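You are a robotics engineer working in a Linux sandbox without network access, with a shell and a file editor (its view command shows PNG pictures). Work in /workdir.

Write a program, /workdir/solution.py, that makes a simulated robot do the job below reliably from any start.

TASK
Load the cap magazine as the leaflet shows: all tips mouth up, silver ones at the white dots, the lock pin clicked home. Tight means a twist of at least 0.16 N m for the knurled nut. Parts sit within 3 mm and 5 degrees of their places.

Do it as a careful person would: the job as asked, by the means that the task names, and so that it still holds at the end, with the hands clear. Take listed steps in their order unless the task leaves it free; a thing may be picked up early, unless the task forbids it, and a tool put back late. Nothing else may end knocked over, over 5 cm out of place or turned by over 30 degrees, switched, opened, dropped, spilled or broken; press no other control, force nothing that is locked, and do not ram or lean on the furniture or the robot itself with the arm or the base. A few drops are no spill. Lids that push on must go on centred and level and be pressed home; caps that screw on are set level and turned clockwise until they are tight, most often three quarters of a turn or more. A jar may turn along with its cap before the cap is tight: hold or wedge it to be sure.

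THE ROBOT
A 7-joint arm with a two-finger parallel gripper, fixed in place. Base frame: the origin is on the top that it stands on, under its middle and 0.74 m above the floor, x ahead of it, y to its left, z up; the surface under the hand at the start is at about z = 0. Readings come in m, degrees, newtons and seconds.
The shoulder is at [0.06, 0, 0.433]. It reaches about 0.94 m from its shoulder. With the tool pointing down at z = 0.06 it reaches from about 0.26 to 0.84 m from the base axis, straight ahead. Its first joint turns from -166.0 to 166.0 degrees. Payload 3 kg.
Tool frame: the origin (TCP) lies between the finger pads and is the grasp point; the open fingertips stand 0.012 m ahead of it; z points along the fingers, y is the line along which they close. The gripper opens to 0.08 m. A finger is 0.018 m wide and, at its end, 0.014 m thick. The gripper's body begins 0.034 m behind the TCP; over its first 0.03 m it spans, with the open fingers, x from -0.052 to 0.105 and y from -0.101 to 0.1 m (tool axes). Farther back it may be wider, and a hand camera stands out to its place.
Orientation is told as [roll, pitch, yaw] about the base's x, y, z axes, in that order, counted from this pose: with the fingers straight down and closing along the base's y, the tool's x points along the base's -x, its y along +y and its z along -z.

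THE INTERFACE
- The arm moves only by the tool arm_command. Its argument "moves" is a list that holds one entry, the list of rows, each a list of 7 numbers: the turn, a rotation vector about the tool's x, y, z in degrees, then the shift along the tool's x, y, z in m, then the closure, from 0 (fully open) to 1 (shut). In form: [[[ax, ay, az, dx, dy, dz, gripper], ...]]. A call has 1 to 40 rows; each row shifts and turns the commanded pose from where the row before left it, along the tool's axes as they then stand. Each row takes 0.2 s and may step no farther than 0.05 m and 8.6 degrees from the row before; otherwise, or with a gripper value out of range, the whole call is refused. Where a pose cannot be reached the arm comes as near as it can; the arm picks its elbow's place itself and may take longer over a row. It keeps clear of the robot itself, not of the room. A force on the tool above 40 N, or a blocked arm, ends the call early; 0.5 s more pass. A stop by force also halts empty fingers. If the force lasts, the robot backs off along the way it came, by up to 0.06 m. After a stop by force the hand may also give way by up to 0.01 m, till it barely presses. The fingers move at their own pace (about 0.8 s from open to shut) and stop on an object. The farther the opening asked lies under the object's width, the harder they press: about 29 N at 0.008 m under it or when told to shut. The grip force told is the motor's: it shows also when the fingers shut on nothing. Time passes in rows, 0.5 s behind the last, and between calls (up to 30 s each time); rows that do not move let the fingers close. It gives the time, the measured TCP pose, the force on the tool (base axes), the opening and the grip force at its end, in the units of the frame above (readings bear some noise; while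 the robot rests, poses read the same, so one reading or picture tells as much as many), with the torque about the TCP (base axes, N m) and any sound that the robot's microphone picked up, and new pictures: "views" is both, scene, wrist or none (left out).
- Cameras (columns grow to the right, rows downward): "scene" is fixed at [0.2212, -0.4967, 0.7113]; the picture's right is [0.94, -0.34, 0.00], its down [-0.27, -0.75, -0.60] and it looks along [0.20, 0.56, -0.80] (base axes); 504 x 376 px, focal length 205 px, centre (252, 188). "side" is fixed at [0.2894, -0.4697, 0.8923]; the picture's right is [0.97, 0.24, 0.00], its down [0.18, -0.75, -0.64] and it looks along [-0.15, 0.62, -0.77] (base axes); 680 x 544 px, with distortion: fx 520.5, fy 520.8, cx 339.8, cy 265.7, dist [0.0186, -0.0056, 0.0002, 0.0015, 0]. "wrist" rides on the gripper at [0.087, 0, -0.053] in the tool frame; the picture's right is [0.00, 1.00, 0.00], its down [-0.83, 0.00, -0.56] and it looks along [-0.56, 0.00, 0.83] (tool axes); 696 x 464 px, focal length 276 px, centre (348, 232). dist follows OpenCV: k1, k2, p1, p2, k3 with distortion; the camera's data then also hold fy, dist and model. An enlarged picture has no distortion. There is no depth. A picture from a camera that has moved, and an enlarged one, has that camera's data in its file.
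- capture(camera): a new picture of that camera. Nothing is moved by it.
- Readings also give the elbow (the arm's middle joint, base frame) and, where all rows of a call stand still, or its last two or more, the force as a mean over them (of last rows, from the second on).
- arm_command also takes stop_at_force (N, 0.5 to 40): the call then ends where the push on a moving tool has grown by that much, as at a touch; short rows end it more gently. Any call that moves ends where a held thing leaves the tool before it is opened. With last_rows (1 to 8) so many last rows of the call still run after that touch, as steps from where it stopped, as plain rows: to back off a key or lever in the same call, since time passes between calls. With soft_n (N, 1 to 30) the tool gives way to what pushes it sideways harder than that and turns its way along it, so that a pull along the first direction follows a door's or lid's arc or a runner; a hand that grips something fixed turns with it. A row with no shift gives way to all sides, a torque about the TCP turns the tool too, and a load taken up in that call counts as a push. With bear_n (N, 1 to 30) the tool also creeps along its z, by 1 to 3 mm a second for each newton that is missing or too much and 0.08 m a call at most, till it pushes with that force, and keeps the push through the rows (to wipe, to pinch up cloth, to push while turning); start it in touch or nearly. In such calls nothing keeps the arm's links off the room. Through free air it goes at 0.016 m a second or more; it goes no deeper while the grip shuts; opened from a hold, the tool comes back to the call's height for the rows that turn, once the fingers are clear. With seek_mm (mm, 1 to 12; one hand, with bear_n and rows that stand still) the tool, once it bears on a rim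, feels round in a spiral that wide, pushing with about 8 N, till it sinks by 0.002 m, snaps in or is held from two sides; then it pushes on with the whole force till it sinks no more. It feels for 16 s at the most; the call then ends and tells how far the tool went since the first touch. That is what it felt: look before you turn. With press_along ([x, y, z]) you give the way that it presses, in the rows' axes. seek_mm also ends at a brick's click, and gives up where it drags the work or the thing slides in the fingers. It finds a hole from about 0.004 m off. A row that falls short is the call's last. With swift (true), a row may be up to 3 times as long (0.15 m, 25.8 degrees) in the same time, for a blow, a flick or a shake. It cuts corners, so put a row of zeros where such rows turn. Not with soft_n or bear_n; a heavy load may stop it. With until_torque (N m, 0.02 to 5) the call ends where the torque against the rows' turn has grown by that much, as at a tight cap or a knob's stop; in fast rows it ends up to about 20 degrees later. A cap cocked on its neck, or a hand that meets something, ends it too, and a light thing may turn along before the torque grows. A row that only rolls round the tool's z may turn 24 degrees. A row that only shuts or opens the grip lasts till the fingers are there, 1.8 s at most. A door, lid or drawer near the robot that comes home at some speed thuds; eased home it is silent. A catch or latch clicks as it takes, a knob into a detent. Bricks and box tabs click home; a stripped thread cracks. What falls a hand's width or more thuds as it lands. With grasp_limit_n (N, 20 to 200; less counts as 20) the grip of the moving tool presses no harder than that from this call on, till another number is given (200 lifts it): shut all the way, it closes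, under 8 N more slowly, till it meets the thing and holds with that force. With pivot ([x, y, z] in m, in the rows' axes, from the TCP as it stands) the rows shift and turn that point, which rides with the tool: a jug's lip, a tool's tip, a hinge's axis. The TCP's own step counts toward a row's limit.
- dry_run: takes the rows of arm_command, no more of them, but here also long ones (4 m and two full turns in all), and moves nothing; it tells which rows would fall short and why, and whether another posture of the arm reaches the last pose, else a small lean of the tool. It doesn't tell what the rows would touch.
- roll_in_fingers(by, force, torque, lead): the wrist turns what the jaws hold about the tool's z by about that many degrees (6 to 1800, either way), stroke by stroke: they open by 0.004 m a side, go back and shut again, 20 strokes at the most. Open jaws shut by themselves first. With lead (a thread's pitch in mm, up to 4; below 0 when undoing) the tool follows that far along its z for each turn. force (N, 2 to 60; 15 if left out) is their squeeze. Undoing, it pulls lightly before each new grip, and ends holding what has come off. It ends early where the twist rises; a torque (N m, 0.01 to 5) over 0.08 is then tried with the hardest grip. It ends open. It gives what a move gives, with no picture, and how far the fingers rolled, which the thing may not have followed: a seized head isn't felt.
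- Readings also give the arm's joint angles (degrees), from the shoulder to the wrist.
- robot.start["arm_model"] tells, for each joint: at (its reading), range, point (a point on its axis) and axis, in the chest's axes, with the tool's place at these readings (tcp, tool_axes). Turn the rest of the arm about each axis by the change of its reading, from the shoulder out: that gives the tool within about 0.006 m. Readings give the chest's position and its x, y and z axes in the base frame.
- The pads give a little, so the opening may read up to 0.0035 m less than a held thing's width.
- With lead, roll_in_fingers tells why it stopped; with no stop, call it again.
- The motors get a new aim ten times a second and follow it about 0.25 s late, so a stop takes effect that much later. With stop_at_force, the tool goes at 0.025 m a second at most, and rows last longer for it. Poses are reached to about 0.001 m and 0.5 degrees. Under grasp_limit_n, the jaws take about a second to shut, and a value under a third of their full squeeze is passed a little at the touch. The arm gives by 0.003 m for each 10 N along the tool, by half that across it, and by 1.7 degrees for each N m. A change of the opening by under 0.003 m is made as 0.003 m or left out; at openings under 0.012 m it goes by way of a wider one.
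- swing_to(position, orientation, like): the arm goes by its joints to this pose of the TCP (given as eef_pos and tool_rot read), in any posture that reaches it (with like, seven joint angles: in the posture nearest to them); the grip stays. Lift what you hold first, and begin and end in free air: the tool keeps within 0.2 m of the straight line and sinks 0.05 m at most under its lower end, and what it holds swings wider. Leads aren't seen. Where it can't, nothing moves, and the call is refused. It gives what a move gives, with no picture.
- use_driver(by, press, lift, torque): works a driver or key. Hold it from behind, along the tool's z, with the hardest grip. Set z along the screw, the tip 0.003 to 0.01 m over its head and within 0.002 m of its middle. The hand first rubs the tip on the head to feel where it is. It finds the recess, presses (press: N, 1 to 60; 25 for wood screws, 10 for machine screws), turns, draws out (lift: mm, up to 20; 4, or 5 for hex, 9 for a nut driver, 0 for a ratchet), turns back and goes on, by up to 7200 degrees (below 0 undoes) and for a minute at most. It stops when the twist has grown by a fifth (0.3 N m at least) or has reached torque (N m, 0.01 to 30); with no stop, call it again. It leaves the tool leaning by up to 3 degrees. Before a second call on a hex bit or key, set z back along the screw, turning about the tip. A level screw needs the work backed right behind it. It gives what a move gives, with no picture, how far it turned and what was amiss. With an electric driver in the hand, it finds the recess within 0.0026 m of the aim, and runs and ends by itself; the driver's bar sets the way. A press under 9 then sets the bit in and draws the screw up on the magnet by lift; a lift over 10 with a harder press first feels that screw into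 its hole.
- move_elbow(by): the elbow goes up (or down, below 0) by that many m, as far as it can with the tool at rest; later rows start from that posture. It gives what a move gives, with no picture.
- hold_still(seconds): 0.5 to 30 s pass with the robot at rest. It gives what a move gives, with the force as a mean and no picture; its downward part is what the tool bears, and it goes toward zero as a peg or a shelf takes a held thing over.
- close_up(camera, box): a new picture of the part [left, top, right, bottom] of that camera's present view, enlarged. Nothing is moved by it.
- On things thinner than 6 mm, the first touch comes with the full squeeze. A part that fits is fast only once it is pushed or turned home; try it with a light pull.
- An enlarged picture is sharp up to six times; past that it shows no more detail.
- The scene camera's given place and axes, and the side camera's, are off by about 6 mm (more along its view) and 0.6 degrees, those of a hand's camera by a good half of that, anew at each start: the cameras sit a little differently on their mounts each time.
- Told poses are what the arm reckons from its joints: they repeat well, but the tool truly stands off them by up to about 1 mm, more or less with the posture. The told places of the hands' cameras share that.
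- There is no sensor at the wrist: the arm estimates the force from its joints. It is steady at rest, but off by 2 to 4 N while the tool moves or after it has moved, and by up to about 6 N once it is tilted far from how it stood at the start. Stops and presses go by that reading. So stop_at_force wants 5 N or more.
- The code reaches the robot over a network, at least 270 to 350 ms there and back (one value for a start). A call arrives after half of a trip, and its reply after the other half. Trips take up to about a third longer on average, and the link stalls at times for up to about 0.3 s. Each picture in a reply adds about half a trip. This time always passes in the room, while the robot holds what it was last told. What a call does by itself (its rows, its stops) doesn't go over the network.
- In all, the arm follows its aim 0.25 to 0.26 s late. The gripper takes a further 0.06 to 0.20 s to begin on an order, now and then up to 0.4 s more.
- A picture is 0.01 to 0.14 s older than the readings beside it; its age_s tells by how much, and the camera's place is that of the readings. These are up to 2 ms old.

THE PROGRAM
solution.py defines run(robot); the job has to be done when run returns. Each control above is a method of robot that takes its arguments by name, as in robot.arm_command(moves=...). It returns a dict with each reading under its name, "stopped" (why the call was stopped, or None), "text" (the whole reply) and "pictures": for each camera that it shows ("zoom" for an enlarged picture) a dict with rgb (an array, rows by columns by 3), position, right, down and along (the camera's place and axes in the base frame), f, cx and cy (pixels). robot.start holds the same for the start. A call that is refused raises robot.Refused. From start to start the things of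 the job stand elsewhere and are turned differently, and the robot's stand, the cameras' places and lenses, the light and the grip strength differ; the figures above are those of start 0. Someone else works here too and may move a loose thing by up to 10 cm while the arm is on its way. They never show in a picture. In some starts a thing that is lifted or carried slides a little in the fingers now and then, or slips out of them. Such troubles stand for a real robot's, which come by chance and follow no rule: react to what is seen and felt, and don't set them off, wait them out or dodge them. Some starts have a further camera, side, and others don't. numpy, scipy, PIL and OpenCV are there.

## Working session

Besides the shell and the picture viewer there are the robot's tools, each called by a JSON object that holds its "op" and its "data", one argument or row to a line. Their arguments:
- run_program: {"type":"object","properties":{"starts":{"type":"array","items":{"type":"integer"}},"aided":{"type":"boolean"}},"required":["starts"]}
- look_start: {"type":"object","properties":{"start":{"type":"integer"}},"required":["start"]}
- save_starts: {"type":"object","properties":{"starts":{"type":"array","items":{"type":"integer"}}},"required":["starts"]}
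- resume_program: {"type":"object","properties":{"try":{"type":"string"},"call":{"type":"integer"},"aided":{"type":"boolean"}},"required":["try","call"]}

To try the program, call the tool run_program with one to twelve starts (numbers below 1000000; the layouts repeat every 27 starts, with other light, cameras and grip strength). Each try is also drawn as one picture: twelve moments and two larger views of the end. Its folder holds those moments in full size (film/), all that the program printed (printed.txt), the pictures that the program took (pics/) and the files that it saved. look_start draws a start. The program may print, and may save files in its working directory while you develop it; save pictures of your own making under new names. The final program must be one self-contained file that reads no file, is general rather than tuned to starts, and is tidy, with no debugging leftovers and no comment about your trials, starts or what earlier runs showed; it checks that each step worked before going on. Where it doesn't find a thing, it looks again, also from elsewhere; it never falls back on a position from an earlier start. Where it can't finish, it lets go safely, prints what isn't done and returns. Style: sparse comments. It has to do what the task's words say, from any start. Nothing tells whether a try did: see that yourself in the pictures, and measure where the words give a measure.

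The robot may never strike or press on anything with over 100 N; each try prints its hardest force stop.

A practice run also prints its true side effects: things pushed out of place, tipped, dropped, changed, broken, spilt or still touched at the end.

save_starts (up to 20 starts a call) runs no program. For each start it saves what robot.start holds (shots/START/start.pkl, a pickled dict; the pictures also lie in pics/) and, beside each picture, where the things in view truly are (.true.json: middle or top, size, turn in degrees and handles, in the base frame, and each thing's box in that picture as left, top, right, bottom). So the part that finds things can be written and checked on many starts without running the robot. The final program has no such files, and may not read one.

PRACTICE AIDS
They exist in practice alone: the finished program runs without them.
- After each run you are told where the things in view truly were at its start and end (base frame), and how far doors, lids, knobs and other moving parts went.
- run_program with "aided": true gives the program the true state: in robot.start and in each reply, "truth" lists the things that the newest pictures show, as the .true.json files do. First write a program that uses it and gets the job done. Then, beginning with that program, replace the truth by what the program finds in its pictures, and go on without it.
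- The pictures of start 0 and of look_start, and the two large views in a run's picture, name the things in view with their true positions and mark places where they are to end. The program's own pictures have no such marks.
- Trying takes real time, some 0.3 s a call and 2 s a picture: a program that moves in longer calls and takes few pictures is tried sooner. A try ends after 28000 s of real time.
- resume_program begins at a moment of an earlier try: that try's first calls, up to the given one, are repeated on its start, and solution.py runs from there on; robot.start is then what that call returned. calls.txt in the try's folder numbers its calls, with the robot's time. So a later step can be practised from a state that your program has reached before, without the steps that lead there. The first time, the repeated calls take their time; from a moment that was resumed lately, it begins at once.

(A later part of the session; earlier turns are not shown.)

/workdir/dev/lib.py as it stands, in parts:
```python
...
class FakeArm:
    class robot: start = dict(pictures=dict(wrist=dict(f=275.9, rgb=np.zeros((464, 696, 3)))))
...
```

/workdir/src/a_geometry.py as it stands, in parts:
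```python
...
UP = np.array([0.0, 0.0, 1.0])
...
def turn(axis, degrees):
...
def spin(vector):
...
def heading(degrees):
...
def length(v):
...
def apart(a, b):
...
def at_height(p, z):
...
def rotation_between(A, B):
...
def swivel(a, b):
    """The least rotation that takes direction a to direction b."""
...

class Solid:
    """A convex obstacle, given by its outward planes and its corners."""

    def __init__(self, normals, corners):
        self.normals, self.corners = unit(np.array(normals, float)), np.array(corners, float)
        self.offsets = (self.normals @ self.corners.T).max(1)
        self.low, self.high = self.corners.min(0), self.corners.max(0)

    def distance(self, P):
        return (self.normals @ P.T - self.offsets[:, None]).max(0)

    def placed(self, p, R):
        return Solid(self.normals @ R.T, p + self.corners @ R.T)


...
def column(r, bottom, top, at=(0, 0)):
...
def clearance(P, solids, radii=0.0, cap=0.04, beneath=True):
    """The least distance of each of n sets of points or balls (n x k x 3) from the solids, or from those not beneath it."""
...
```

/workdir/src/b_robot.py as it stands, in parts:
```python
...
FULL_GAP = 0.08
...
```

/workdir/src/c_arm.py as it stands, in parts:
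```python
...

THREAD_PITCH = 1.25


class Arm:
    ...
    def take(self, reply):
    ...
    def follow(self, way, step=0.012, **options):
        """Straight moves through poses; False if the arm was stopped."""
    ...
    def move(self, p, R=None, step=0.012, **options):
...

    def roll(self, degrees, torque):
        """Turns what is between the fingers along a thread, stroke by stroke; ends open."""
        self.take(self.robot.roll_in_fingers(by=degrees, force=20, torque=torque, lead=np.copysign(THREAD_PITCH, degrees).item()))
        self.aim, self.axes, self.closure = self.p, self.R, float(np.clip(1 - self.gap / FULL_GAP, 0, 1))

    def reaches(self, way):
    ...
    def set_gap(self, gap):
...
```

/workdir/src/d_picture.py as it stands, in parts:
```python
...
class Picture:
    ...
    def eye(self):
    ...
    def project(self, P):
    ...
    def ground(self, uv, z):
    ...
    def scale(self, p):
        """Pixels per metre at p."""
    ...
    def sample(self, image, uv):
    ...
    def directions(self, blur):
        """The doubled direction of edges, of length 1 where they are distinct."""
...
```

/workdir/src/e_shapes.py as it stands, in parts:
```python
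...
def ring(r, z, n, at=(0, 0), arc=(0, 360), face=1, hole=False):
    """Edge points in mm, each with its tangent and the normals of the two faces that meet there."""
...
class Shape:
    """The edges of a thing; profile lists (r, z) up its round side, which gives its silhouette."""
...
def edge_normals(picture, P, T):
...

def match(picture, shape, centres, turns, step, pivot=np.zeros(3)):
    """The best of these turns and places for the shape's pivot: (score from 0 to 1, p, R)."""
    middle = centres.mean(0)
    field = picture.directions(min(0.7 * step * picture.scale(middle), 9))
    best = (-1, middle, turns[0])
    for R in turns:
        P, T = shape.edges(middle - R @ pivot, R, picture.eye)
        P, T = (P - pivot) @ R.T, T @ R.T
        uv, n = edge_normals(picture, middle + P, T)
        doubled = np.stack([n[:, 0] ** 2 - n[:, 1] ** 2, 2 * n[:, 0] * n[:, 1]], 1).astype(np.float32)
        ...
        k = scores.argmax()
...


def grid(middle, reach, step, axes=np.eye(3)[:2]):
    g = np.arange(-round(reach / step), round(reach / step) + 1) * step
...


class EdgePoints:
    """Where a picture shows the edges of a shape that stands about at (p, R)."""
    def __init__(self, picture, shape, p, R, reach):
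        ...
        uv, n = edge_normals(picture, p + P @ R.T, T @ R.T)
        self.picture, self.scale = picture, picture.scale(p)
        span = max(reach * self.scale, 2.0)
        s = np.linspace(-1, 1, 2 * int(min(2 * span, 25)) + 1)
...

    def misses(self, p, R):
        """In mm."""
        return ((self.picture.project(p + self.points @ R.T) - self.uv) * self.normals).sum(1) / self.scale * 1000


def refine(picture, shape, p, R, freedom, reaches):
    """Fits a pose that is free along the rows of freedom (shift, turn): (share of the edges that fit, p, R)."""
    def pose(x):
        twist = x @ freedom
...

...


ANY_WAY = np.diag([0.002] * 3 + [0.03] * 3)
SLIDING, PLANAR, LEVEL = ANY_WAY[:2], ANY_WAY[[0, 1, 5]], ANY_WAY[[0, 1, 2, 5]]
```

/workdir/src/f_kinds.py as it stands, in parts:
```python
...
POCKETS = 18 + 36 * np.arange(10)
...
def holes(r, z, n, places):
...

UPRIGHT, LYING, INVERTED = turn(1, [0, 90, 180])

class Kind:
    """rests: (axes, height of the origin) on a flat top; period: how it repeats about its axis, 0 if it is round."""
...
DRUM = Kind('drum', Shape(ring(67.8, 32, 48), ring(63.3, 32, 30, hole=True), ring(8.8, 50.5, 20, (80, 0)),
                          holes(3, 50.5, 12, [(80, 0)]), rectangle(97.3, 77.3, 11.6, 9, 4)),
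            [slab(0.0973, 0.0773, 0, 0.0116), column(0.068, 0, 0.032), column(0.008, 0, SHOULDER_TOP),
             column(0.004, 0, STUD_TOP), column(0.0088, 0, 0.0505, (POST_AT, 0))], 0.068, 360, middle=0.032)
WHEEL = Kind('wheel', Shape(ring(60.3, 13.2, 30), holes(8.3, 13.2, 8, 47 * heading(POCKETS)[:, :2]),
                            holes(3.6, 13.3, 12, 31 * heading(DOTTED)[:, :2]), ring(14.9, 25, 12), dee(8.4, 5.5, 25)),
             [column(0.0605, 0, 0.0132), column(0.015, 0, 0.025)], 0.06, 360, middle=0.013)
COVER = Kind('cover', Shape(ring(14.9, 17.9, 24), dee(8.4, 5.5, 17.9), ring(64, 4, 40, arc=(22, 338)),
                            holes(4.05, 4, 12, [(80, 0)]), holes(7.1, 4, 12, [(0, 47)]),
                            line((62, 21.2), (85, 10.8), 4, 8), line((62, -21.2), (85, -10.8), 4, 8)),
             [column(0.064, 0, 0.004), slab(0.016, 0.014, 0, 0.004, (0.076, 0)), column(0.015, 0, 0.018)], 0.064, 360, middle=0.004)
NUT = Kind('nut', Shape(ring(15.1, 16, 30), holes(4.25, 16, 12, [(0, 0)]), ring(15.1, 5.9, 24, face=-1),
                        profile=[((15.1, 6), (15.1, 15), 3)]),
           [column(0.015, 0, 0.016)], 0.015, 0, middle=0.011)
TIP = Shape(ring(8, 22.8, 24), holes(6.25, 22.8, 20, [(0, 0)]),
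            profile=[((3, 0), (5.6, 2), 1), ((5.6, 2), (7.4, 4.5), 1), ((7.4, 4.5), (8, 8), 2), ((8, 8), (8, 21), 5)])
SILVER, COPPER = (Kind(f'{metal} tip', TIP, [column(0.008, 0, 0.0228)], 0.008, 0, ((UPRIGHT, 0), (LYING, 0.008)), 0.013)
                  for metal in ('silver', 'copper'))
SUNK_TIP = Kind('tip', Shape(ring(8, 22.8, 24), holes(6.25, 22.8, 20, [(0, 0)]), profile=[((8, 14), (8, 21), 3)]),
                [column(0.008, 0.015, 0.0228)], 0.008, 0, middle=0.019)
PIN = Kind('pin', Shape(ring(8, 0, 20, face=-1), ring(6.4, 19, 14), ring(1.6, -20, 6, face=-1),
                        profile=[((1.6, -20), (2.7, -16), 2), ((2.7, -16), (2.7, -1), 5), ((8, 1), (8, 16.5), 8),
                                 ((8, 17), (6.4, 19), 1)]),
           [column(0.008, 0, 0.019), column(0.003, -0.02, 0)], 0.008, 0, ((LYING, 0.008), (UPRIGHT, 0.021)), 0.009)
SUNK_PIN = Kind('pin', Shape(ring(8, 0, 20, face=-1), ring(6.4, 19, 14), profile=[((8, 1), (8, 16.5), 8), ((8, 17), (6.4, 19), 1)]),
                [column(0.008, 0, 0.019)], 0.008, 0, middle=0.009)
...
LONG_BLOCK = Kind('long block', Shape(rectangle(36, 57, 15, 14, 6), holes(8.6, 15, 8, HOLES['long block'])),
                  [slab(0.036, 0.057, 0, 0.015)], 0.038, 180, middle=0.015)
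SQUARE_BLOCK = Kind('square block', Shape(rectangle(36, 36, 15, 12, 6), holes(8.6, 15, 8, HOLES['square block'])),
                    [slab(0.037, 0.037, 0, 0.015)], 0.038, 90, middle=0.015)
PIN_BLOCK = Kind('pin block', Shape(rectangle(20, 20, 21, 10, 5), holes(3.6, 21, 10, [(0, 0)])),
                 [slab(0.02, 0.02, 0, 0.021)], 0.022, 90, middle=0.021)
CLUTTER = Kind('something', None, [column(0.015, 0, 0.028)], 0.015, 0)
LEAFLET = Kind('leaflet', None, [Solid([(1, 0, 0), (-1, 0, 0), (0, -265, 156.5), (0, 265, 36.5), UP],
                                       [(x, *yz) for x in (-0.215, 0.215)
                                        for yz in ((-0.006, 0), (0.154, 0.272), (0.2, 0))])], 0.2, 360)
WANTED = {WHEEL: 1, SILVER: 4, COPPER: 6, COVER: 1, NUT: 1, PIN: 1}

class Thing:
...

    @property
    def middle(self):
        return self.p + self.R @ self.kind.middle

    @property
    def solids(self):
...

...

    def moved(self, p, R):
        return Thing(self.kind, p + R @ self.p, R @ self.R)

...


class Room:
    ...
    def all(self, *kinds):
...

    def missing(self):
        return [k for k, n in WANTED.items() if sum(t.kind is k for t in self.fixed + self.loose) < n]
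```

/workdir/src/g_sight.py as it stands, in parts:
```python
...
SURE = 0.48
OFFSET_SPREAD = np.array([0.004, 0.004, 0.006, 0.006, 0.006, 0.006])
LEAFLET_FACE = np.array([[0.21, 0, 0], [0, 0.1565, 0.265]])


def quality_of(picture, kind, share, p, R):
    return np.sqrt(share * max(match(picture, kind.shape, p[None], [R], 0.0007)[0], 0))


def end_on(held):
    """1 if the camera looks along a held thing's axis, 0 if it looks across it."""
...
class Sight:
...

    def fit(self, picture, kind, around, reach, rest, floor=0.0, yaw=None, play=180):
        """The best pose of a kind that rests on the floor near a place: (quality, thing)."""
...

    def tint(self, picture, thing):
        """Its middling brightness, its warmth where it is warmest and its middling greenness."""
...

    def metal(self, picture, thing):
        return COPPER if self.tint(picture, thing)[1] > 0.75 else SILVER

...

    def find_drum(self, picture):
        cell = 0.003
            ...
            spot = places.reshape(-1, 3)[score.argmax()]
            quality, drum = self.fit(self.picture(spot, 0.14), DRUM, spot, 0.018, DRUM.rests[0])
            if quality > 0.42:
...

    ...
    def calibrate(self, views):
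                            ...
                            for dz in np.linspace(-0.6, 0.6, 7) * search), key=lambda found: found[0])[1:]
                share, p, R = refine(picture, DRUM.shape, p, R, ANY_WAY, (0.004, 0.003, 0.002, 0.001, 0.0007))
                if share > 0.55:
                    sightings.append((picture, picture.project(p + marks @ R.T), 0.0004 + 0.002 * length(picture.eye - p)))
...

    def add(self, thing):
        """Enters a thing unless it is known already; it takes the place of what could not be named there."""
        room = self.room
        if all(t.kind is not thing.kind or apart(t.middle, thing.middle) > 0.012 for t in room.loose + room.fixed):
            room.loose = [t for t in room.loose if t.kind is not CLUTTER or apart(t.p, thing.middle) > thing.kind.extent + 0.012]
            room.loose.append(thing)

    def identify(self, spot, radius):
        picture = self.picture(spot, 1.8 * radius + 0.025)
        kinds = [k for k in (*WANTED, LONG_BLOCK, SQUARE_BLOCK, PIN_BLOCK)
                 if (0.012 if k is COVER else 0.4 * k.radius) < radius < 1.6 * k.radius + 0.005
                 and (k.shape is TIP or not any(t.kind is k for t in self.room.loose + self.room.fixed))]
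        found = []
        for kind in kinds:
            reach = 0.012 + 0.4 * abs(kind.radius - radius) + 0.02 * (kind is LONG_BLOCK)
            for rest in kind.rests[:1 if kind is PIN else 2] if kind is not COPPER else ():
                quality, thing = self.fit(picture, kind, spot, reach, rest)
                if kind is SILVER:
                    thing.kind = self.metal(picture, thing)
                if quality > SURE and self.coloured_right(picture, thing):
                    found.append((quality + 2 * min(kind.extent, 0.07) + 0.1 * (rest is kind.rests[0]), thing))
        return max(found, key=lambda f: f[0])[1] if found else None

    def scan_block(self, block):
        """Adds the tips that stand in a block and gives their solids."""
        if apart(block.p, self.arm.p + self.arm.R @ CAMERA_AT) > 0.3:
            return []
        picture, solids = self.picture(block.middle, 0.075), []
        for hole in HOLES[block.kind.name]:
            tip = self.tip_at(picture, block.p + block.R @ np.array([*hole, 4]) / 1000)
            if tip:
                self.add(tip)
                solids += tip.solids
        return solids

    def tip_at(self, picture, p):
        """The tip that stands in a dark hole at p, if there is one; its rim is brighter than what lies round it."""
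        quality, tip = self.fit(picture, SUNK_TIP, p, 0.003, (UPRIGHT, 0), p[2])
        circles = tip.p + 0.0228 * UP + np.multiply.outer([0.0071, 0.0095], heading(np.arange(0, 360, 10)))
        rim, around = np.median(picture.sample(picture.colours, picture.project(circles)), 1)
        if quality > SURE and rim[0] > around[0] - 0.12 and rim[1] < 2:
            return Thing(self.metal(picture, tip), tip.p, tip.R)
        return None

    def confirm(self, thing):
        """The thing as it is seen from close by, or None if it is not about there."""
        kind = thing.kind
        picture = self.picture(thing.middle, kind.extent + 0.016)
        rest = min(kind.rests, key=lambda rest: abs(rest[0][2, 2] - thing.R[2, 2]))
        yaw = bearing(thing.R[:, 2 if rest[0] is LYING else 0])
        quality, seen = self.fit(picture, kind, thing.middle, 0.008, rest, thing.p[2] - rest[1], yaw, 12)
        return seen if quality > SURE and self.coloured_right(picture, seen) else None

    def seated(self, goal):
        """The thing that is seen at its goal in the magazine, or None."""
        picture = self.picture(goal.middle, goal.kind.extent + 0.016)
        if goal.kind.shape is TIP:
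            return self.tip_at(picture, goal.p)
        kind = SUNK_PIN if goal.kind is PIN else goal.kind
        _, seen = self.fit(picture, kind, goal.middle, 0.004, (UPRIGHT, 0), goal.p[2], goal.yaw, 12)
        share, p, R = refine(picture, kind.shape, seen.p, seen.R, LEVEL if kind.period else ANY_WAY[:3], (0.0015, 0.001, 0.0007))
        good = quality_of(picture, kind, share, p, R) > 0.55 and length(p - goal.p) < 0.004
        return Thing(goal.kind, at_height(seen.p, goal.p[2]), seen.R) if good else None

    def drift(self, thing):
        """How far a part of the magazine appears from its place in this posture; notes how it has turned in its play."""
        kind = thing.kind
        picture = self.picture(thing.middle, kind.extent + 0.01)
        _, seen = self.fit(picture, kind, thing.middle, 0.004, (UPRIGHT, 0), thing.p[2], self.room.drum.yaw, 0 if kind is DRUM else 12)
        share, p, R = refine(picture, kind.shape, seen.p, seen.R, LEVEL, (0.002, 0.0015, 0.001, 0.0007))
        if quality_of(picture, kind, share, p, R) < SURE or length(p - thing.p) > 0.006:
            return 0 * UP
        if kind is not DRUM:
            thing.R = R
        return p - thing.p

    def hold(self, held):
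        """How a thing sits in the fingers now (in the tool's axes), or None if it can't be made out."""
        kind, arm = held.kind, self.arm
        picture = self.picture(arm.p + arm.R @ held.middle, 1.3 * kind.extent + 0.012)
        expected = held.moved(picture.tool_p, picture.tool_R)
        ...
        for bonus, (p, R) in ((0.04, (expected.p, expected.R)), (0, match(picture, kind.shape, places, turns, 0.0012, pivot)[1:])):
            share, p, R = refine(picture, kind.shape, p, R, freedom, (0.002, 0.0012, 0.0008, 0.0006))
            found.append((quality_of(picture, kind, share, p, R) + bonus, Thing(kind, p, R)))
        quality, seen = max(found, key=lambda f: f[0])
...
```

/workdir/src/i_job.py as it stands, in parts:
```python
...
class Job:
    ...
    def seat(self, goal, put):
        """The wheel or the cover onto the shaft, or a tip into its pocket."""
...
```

```bash
cd /workdir && cp -r src tmp/src_ctx4 && python3 - <<'E'
import re
def sub(f,a,b,n=1):
    s=open(f).read(); assert s.count(a)>=1,(f,a); assert n!=1 or s.count(a)==1,(f,a,s.count(a)); open(f,'w').write(s.replace(a,b))
# ---- geometry
sub('src/a_geometry.py','''class Solid:
''','''def leans(*angles):
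    """No turn, and leans by these angles to eight sides."""
    return spin([0 * UP] + [np.radians(a) * h for a in angles for h in heading(np.arange(0, 360, 45))])


class Solid:
''')
# ---- arm
sub('src/c_arm.py','''    def roll(self, degrees, torque):
        """Turns what is between the fingers along a thread, stroke by stroke; ends open."""
        self.take(self.robot.roll_in_fingers(by=degrees, force=20, torque=torque, lead=np.copysign(THREAD_PITCH, degrees).item()))
        self.aim, self.axes, self.closure = self.p, self.R, float(np.clip(1 - self.gap / FULL_GAP, 0, 1))
''','''    def roll(self, degrees):
        """Turns what is between the fingers along a thread, stroke by stroke; True if it ran against the twist."""
        self.take(self.robot.roll_in_fingers(by=degrees, force=20, torque=TWIST, lead=np.copysign(THREAD_PITCH, degrees).item()))
        self.aim, self.axes, self.closure = self.p, self.R, float(np.clip(1 - self.gap / FULL_GAP, 0, 1))
        return 'torque asked' in self.text

    def holds_twist(self):
        """Grips and turns slowly clockwise. A short empty turn first keeps the joint's friction out of the reading."""
        if self.q[6] > 60:
            self.move(self.aim, self.axes @ turn(2, -40))
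        self.move(self.aim, self.axes @ turn(2, 5))
        self.set_gap(0)
        self.follow([(self.aim, self.axes @ turn(2, k / 2)) for k in range(1, 41)], until_torque=TWIST)
        return 'torque grew' in self.text
''')
sub('src/c_arm.py','THREAD_PITCH = 1.25\n','THREAD_PITCH = 1.25\nTWIST = 0.35\n')
# ---- shapes
s=open('src/e_shapes.py').read()
a=s.index('def match('); b=s.index('def grid(')
s=s[:a]+'''def edge_scores(picture, shape, centres, turns, step, pivot):
    """For each turn, how well the edges fit (0 to 1) with the shape's pivot at each of the centres."""
    middle = centres.mean(0)
    field = picture.directions(min(0.7 * step * picture.scale(middle), 9))
    for R in turns:
        P, T = shape.edges(middle - R @ pivot, R, picture.eye)
        P, T = (P - pivot) @ R.T, T @ R.T
        uv, n = edge_normals(picture, middle + P, T)
        doubled = np.stack([n[:, 0] ** 2 - n[:, 1] ** 2, 2 * n[:, 0] * n[:, 1]], 1).astype(np.float32)
        found = picture.sample(field, picture.project(centres[:, None] + P)).reshape(len(centres), -1)
        yield found @ doubled.ravel() / max(picture.sample(picture.clear, uv[None]).sum(), 0.6 * len(P))


def match(picture, shape, centres, turns, step, pivot=np.zeros(3)):
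    """The best of these turns and places for the shape's pivot: (score, p, R)."""
    scores = np.array(list(edge_scores(picture, shape, centres, turns, step, pivot)))
    i, k = np.unravel_index(scores.argmax(), scores.shape)
    return scores[i, k], centres[k] - turns[i] @ pivot, turns[i]


def match_in_space(pictures, kind, places, turns, step):
    """For each place of a kind's middle, its best score over all pictures and the turn that gives it."""
    layer = step * 0.3 / kind.extent
    z = np.round(places[:, 2:] / layer) * layer
    streams, lookups = [], []
    for picture in pictures:
        cells, lookup = np.unique(np.round(picture.ground(picture.project(places), z) / step), axis=0, return_inverse=True)
        streams.append(edge_scores(picture, kind.shape, cells * step, turns, step, kind.middle))
        lookups.append(lookup.ravel())
    best, which = np.full(len(places), -1.0), np.zeros(len(places), int)
    for i, rows in enumerate(zip(*streams)):
        score = np.mean([row[lookup] for row, lookup in zip(rows, lookups)], 0)
        which[score > best] = i
        best = np.maximum(best, score)
    return best, turns[which]


'''+s[b:]
a=s.index('def refine('); b=s.index('ANY_WAY =')
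s=s[:a]+'''def refine(pictures, shape, p, R, freedom, reaches):
    """Fits a pose that is free along the rows of freedom (shift, turn): (quality from 0 to 1, p, R)."""
    def pose(x):
        twist = x @ freedom
        return p + twist[:3], spin(twist[3:]) @ R

    def misses(x):
        return np.concatenate([e.misses(*pose(x)) for e in edges])

    x = np.zeros(len(freedom))
    for reach in reaches:
        edges = [EdgePoints(picture, shape, *pose(x), reach) for picture in pictures]
        slopes = np.stack([misses(x + d) - misses(x - d) for d in 0.05 * np.eye(len(x))], 1) / 0.1
        for _ in range(8):
            off = misses(x)
            weighted = slopes.T / (1 + (off / max(250 * reach, 0.15)) ** 2)
            x = x - np.linalg.solve(weighted @ slopes + 0.03 * np.eye(len(x)), weighted @ off + 0.03 * x)
    p, R = pose(x)
    return np.mean([e.quality(p, R) for e in edges]), p, R


'''+s[b:]
s=s.replace('''        self.picture, self.scale = picture, picture.scale(p)
''','''        self.picture, self.shape, self.scale = picture, shape, picture.scale(p)
''')
s=s.replace('''.sum(1) / self.scale * 1000
''','''.sum(1) / self.scale * 1000

    def quality(self, p, R):
        share = (abs(self.misses(p, R)) < 0.25 + 600 / self.scale).sum() / self.expected
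        return np.sqrt(share * max(match(self.picture, self.shape, p[None], [R], 0.0007)[0], 0))
''')
s=s.replace("SLIDING, PLANAR, LEVEL = ANY_WAY[:2], ANY_WAY[[0, 1, 5]], ANY_WAY[[0, 1, 2, 5]]","SLIDING, SHIFTING, PLANAR, LEVEL = ANY_WAY[:2], ANY_WAY[:3], ANY_WAY[[0, 1, 5]], ANY_WAY[[0, 1, 2, 5]]")
open('src/e_shapes.py','w').write(s)
# ---- kinds
sub('src/f_kinds.py','''TIP = Shape(ring(8, 22.8, 24), holes(6.25, 22.8, 20, [(0, 0)]),
            profile=[((3, 0), (5.6, 2), 1), ((5.6, 2), (7.4, 4.5), 1), ((7.4, 4.5), (8, 8), 2), ((8, 8), (8, 21), 5)])
SILVER, COPPER = (Kind(f'{metal} tip', TIP, [column(0.008, 0, 0.0228)], 0.008, 0, ((UPRIGHT, 0), (LYING, 0.008)), 0.013)
                  for metal in ('silver', 'copper'))
SUNK_TIP = Kind('tip', Shape(ring(8, 22.8, 24), holes(6.25, 22.8, 20, [(0, 0)]), profile=[((8, 14), (8, 21), 3)]),
''','''MOUTH = ring(7.75, 22.8, 24), holes(6.25, 22.8, 20, [(0, 0)])
TIP = Shape(*MOUTH, ring(5.5, 1.9, 14, face=-1, hole=True),
            profile=[((3, 0), (5.6, 2), 1), ((5.6, 2), (7.4, 4.5), 1), ((7.4, 4.5), (7.9, 8), 2), ((7.9, 8), (7.9, 21), 5)])
SILVER, COPPER = (Kind(f'{metal} tip', TIP, [column(0.008, 0, 0.0228)], 0.008, 0, ((UPRIGHT, 0), (LYING, 0.008)), 0.013)
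                  for metal in ('silver', 'copper'))
SUNK_TIP = Kind('tip', Shape(*MOUTH, profile=[((7.9, 14), (7.9, 21), 3)]),
''')
sub('src/f_kinds.py','UPRIGHT, LYING, INVERTED = turn(1, [0, 90, 180])','UPRIGHT, LYING = turn(1, [0, 90])')
sub('src/f_kinds.py',"0.008, 0, ((LYING, 0.008), (UPRIGHT, 0.021)), 0.009)","0.008, 0, ((LYING, 0.008),), 0.009)")
sub('src/f_kinds.py','''WANTED = {''','''BLOCKS = LONG_BLOCK, SQUARE_BLOCK, PIN_BLOCK
WANTED = {''')
sub('src/f_kinds.py','''    def moved(self, p, R):''','''    @property
    def in_a_hole(self):
        return self.kind.shape is TIP and self.R[2, 2] > 0.99 and self.p[2] > 0.002

    def moved(self, p, R):''')
sub('src/f_kinds.py','''    def missing(self):''','''    def on_drum(self, thing):
        return thing.middle[2] > 0.028 and apart(thing.middle, self.drum.p) < 0.075

    def missing(self):''')
# ---- sight
f='src/g_sight.py'
sub(f,'''def quality_of(picture, kind, share, p, R):
    return np.sqrt(share * max(match(picture, kind.shape, p[None], [R], 0.0007)[0], 0))


''','''ALL_WAYS = np.vstack([turn(2, np.linspace(0, 360, round(1 + 19 * np.sin(np.radians(pitch))), endpoint=False)) @ turn(1, pitch)
                      for pitch in range(0, 181, 18)])


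''')
sub(f,'''[0, 0.1565, 0.265]])


ALL_WAYS''','''[0, 0.1565, 0.265]])
ALL_WAYS''')
s=open(f).read()
a=s.index('    def fit('); b=s.index('    def tint(')
s=s[:a]+'''    def fit(self, picture, kind, around, reach, axes=UPRIGHT, height=0.0, play=180):
        """The best pose near a place, with the origin at that height and these axes turned about the vertical: (quality, thing)."""
        step = np.clip(max(kind.radius / 12, reach / 12), 0.001, 0.004)
        period = kind.period if abs(axes[2, 2]) > 0.99 else 360
        span, pace = min(period / 2, play), min(np.degrees(1.4 * step / kind.extent), 8)
        turns = turn(2, np.arange(-(span // pace), span // pace + 1) * pace) @ axes
        centres = grid(at_height(around, height + (axes @ kind.middle)[2]), reach, step)
        _, p, R = match(picture, kind.shape, centres, turns, step, kind.middle)
        freedom = PLANAR if period else SLIDING
        _, p, R = refine([picture], kind.shape, p, R, freedom, (1.3 * step, 0.7 * step))
        if kind is WHEEL and span > 18:
            _, p, R = match(picture, kind.shape, p[None], R @ turn(2, POCKETS - 18), 0.001)
        quality, p, R = refine([picture], kind.shape, p, R, freedom, (0.001, 0.0007))
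        return quality, Thing(kind, p, R)

'''+s[b:]
a=s.index('    def identify('); b=s.index('    def scan_block(')
s=s[:a]+'''    def identify(self, spot, radius):
        """The thing on the table that makes a patch of that radius, or None."""
        picture = self.picture(spot, 1.8 * radius + 0.025)
        kinds = [k for k in (WHEEL, SILVER, COVER, NUT, PIN, *BLOCKS)
                 if (0.012 if k is COVER else 0.4 * k.radius) < radius < 1.6 * k.radius + 0.005
                 and (k.shape is TIP or not any(t.kind is k for t in self.room.loose + self.room.fixed))]
        found = []
        for kind in kinds:
            reach = 0.012 + 0.4 * abs(kind.radius - radius) + 0.02 * (kind is LONG_BLOCK)
            for rest in kind.rests:
                quality, thing = self.fit(picture, kind, spot, reach, *rest)
                if quality > SURE and self.named(picture, thing):
                    found.append((quality + 2 * min(kind.extent, 0.07) + 0.1 * (rest is kind.rests[0]), thing))
        return max(found, key=lambda f: f[0])[1] if found else None

    def locate(self, pictures, kind, around, reach):
        """A thing that may lie any way and on anything, from pictures taken from several sides; None if there is none."""
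        room = self.room
        solids = [s for t in room.fixed + room.loose if t.kind not in (CLUTTER, LEAFLET) for s in t.solids
                  if s.distance(at_height(around, s.high[2])[None])[0] < reach]
        top = max([0] + [s.high[2] for s in solids])
        step, turns = 0.002, ALL_WAYS
        if kind.period:
            _, level = max((self.fit(pictures[0], kind, around, reach, UPRIGHT, z) for z in np.arange(0, top + 0.02, 0.012)),
                           key=lambda f: f[0])
            step, turns, solids = 0.003, np.vstack([leans(7, 14, 21) @ turn(2, yaw) @ level.R for yaw in (-3, 0, 3)]), []
            around, reach = level.middle, 0.015
        places = np.vstack([grid(at_height(around, z), reach, step) for z in np.arange(0.004, top + 0.028, step)])
        places = places[clearance(places[:, None], solids) > 0.002]
        scores, axes = match_in_space(pictures, kind, places, turns, step)
        found = []
        for _ in range(4):
            k = scores.argmax()
            quality, p, R = refine(pictures, kind.shape, places[k] - axes[k] @ kind.middle, axes[k], ANY_WAY,
                                   (1.6 * step, step, 0.0015, 0.001, 0.0007))
            thing = Thing(kind, p, R)
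            if quality > 0.55 and self.named(pictures[0], thing) and not self.knows(thing):
                found.append((quality, thing))
            scores[length(places - places[k]) < 0.007] = -1
        return self.rested(pictures[0], max(found, key=lambda f: f[0])[1]) if found else None

    def rested(self, picture, thing):
        """The thing measured anew as lying flat on the top under it, if it nearly does."""
        floor, axis = self.room.floor(thing.middle, thing.middle[2] + 0.001), thing.R[:, 2]
        for axes, height in thing.kind.rests:
            flat = swivel(axis, UP if axes is UPRIGHT else axis * [1, 1, 0])
            if rotation_between(flat, UPRIGHT) < (2.5 if thing.kind.period else 7) and abs(thing.p[2] - floor - height) < 0.004:
                return self.fit(picture, thing.kind, thing.middle, 0.004, flat @ thing.R, floor + height, 4)[1]
        return thing

'''+s[b:]
a=s.index('    def confirm('); b=s.index('    def hold(')
s=s[:a]+'''    def confirm(self, thing):
        """The thing as it is seen from close by, or None if it is not about there."""
        picture = self.picture(thing.middle, thing.kind.extent + 0.016)
        quality, seen = self.fit(picture, thing.kind, thing.middle, 0.009, thing.R, thing.p[2], 12)
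        return seen if quality > SURE and self.named(picture, seen) and seen.kind is thing.kind else None

    def seated(self, goal):
        """The thing that is seen at its goal in the magazine, or None."""
        picture = self.picture(goal.middle, goal.kind.extent + 0.016)
        if goal.kind.shape is TIP:
            return self.tip_at(picture, goal.p)
        kind = SUNK_PIN if goal.kind is PIN else goal.kind
        _, seen = self.fit(picture, kind, goal.middle, 0.004, goal.R, goal.p[2], 12)
        quality, p, _ = refine([picture], kind.shape, seen.p, seen.R, LEVEL if kind.period else SHIFTING, (0.0015, 0.001, 0.0007))
        return Thing(goal.kind, at_height(seen.p, goal.p[2]), seen.R) if quality > 0.55 and length(p - goal.p) < 0.004 else None

    def nut_height(self, seat):
        """How far the nut stands above its seat on the stud, or None if it is not there."""
        picture = self.picture(seat + 0.014 * UP, 0.04)
        _, p, R = match(picture, NUT.shape, seat + np.outer(np.arange(-0.003, 0.014, 0.0005), UP), [UPRIGHT], 0.001)
        quality, p, R = refine([picture], NUT.shape, p, R, SHIFTING * [0.1, 0.1, 1, 0, 0, 0], (0.0015, 0.001, 0.0007))
        return p[2] - seat[2] if quality > 0.35 and self.named(picture, Thing(NUT, p, R)) else None

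    def drift(self, thing):
        """How far a part of the magazine appears from its place in this posture; notes how it has turned in its play."""
        kind = thing.kind
        picture = self.picture(thing.middle, kind.extent + 0.01)
        _, seen = self.fit(picture, kind, thing.middle, 0.004, self.room.drum.R, thing.p[2], 0 if kind is DRUM else 12)
        quality, p, R = refine([picture], kind.shape, seen.p, seen.R, LEVEL, (0.002, 0.0015, 0.001, 0.0007))
        if quality < SURE or length(p - thing.p) > 0.006:
            return 0 * UP
        if kind is not DRUM:
            thing.R = R
        return p - thing.p

'''+s[b:]
s=s.replace('''            share, p, R = refine(picture, kind.shape, p, R, freedom, (0.002, 0.0012, 0.0008, 0.0006))
            found.append((quality_of(picture, kind, share, p, R) + bonus, Thing(kind, p, R)))''','''            quality, p, R = refine([picture], kind.shape, p, R, freedom, (0.002, 0.0012, 0.0008, 0.0006))
            found.append((quality + bonus, Thing(kind, p, R)))''')
a=s.index('    def metal('); b=s.index('    def find_drum(')
s=s[:a]+'''    def named(self, picture, thing):
        """Whether its colour suits its kind; a tip gets the kind of its metal."""
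        bright, warm, green = self.tint(picture, thing)
        if thing.kind.shape is TIP:
            thing.kind = COPPER if warm > 0.75 else SILVER
            return green > -0.35 if warm > 0.75 else bright > -0.9
        if thing.kind is PIN:
            return warm > 0.75 and green < -0.3
        return warm < 0.75 and (bright > -0.4 if thing.kind is COVER else bright < 0)

'''+s[b:]
s=s.replace("self.fit(self.picture(spot, 0.14), DRUM, spot, 0.018, DRUM.rests[0])","self.fit(self.picture(spot, 0.14), DRUM, spot, 0.018)")
s=s.replace('''                share, p, R = refine(picture, DRUM.shape, p, R, ANY_WAY, (0.004, 0.003, 0.002, 0.001, 0.0007))
                if share > 0.55:''','''                quality, p, R = refine([picture], DRUM.shape, p, R, ANY_WAY, (0.004, 0.003, 0.002, 0.001, 0.0007))
                if quality > 0.5:''')
s=s.replace('''    def add(self, thing):
        """Enters a thing unless it is known already; it takes the place of what could not be named there."""
        room = self.room
        if all(t.kind is not thing.kind or apart(t.middle, thing.middle) > 0.012 for t in room.loose + room.fixed):
''','''    def knows(self, thing):
        return any(t.kind.shape is thing.kind.shape and length(t.middle - thing.middle) < 0.012 for t in self.room.loose + self.room.fixed)

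    def add(self, thing):
        """Enters a thing unless it is known already; it takes the place of what could not be named there."""
        room = self.room
        if not self.knows(thing):
''')
s=s.replace("self.fit(picture, SUNK_TIP, p, 0.003, (UPRIGHT, 0), p[2])","self.fit(picture, SUNK_TIP, p, 0.003, UPRIGHT, p[2])")
s=s.replace("[0.0071, 0.0095]","[0.007, 0.0095]")
s=s.replace("return Thing(self.metal(picture, tip), tip.p, tip.R)","return Thing(COPPER if self.tint(picture, tip)[1] > 0.75 else SILVER, tip.p, tip.R)")
open(f,'w').write(s)
E
grep -n "quality_of\|coloured_right\|\.metal\|share" src/*.py
```

```text
src/e_shapes.py:131:        share = (abs(self.misses(p, R)) < 0.25 + 600 / self.scale).sum() / self.expected
src/e_shapes.py:132:        return np.sqrt(share * max(match(self.picture, self.shape, p[None], [R], 0.0007)[0], 0))
src/h_plan.py:45:    room = np.min([clearance(points + share * ends, solids) + 0.008 * (1 - share) for share in (0.25, 0.5, 0.75, 1)], 0)
```

```bash
cd /workdir && ls -la . src dev && wc -l src/*.py dev/*.py
```

```text
.:
total 132
drwxr-xr-x  9 agent agent  4096 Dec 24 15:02 .
drwxr-xr-x 22 root  root   4096 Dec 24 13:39 ..
drwxr-xr-x  2 agent agent  4096 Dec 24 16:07 dev
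drwxr-xr-x  2 agent agent  4096 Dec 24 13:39 pics
drwxr-xr-x 56 agent agent  4096 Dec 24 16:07 runs
drwxr-xr-x 29 agent agent  4096 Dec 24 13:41 shots
-rw-r--r--  1 agent agent 84733 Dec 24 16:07 solution.py
drwxr-xr-x  2 agent agent  4096 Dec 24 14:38 src
drwxr-xr-x  3 agent agent  4096 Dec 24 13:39 start0
drwxr-xr-x  3 agent agent  4096 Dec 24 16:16 tmp
-rwxr-xr-x  1 agent agent   154 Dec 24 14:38 x.sh

dev:
total 176
drwxr-xr-x 2 agent agent  4096 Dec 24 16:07 .
drwxr-xr-x 9 agent agent  4096 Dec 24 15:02 ..
-rw-r--r-- 1 agent agent  3550 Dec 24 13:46 base.py
-rw-r--r-- 1 agent agent  2219 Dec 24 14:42 chk.py
-rw-r--r-- 1 agent agent  2035 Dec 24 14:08 common.py
-rw-r--r-- 1 agent agent   945 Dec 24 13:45 e1.py
-rw-r--r-- 1 agent agent   852 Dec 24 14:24 e10.py
-rw-r--r-- 1 agent agent   708 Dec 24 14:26 e11.py
-rw-r--r-- 1 agent agent  1048 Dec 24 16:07 e12.py
-rw-r--r-- 1 agent agent  1669 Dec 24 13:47 e2.py
-rw-r--r-- 1 agent agent  1105 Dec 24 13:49 e3.py
-rw-r--r-- 1 agent agent  1709 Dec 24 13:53 e4.py
-rw-r--r-- 1 agent agent  2079 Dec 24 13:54 e5.py
-rw-r--r-- 1 agent agent  1699 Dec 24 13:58 e6.py
-rw-r--r-- 1 agent agent  3072 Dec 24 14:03 e7.py
-rw-r--r-- 1 agent agent   259 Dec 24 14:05 e8.py
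-rw-r--r-- 1 agent agent  3340 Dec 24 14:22 e9.py
-rw-r--r-- 1 agent agent   721 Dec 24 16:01 end.py
-rw-r--r-- 1 agent agent   168 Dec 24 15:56 f.sh
-rw-r--r-- 1 agent agent  3322 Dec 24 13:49 fit.py
-rw-r--r-- 1 agent agent  6417 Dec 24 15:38 hook.py
-rw-r--r-- 1 agent agent  2210 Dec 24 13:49 kin.py
-rw-r--r-- 1 agent agent 61426 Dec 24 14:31 layouts.pkl
-rw-r--r-- 1 agent agent  2071 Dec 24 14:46 lib.py
-rw-r--r-- 1 agent agent   861 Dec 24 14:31 mklay.py
-rw-r--r-- 1 agent agent  1331 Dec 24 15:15 plan.py
-rw-r--r-- 1 agent agent   608 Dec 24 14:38 s1.py
-rw-r--r-- 1 agent agent  1094 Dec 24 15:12 s2.py
-rw-r--r-- 1 agent agent  1492 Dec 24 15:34 sum.py

src:
total 104
drwxr-xr-x 2 agent agent  4096 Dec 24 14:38 .
drwxr-xr-x 9 agent agent  4096 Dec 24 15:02 ..
-rw-r--r-- 1 agent agent  3917 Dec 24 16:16 a_geometry.py
-rw-r--r-- 1 agent agent  8147 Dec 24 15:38 b_robot.py
-rw-r--r-- 1 agent agent  5629 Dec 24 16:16 c_arm.py
-rw-r--r-- 1 agent agent  4988 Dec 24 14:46 d_picture.py
-rw-r--r-- 1 agent agent  7877 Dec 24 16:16 e_shapes.py
-rw-r--r-- 1 agent agent  6334 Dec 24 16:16 f_kinds.py
-rw-r--r-- 1 agent agent 18856 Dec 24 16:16 g_sight.py
-rw-r--r-- 1 agent agent  9929 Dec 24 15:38 h_plan.py
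-rw-r--r-- 1 agent agent 16427 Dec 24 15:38 i_job.py
   139 src/a_geometry.py
   166 src/b_robot.py
   124 src/c_arm.py
   104 src/d_picture.py
   159 src/e_shapes.py
   124 src/f_kinds.py
   308 src/g_sight.py
   190 src/h_plan.py
   365 src/i_job.py
    62 dev/base.py
    26 dev/chk.py
    28 dev/common.py
    20 dev/e1.py
    12 dev/e10.py
     9 dev/e11.py
    18 dev/e12.py
    25 dev/e2.py
    20 dev/e3.py
    25 dev/e4.py
    31 dev/e5.py
    28 dev/e6.py
    38 dev/e7.py
     5 dev/e8.py
    36 dev/e9.py
    12 dev/end.py
    58 dev/fit.py
   102 dev/hook.py
    37 dev/kin.py
    36 dev/lib.py
    13 dev/mklay.py
    20 dev/plan.py
     8 dev/s1.py
    16 dev/s2.py
    20 dev/sum.py
  2384 total
```

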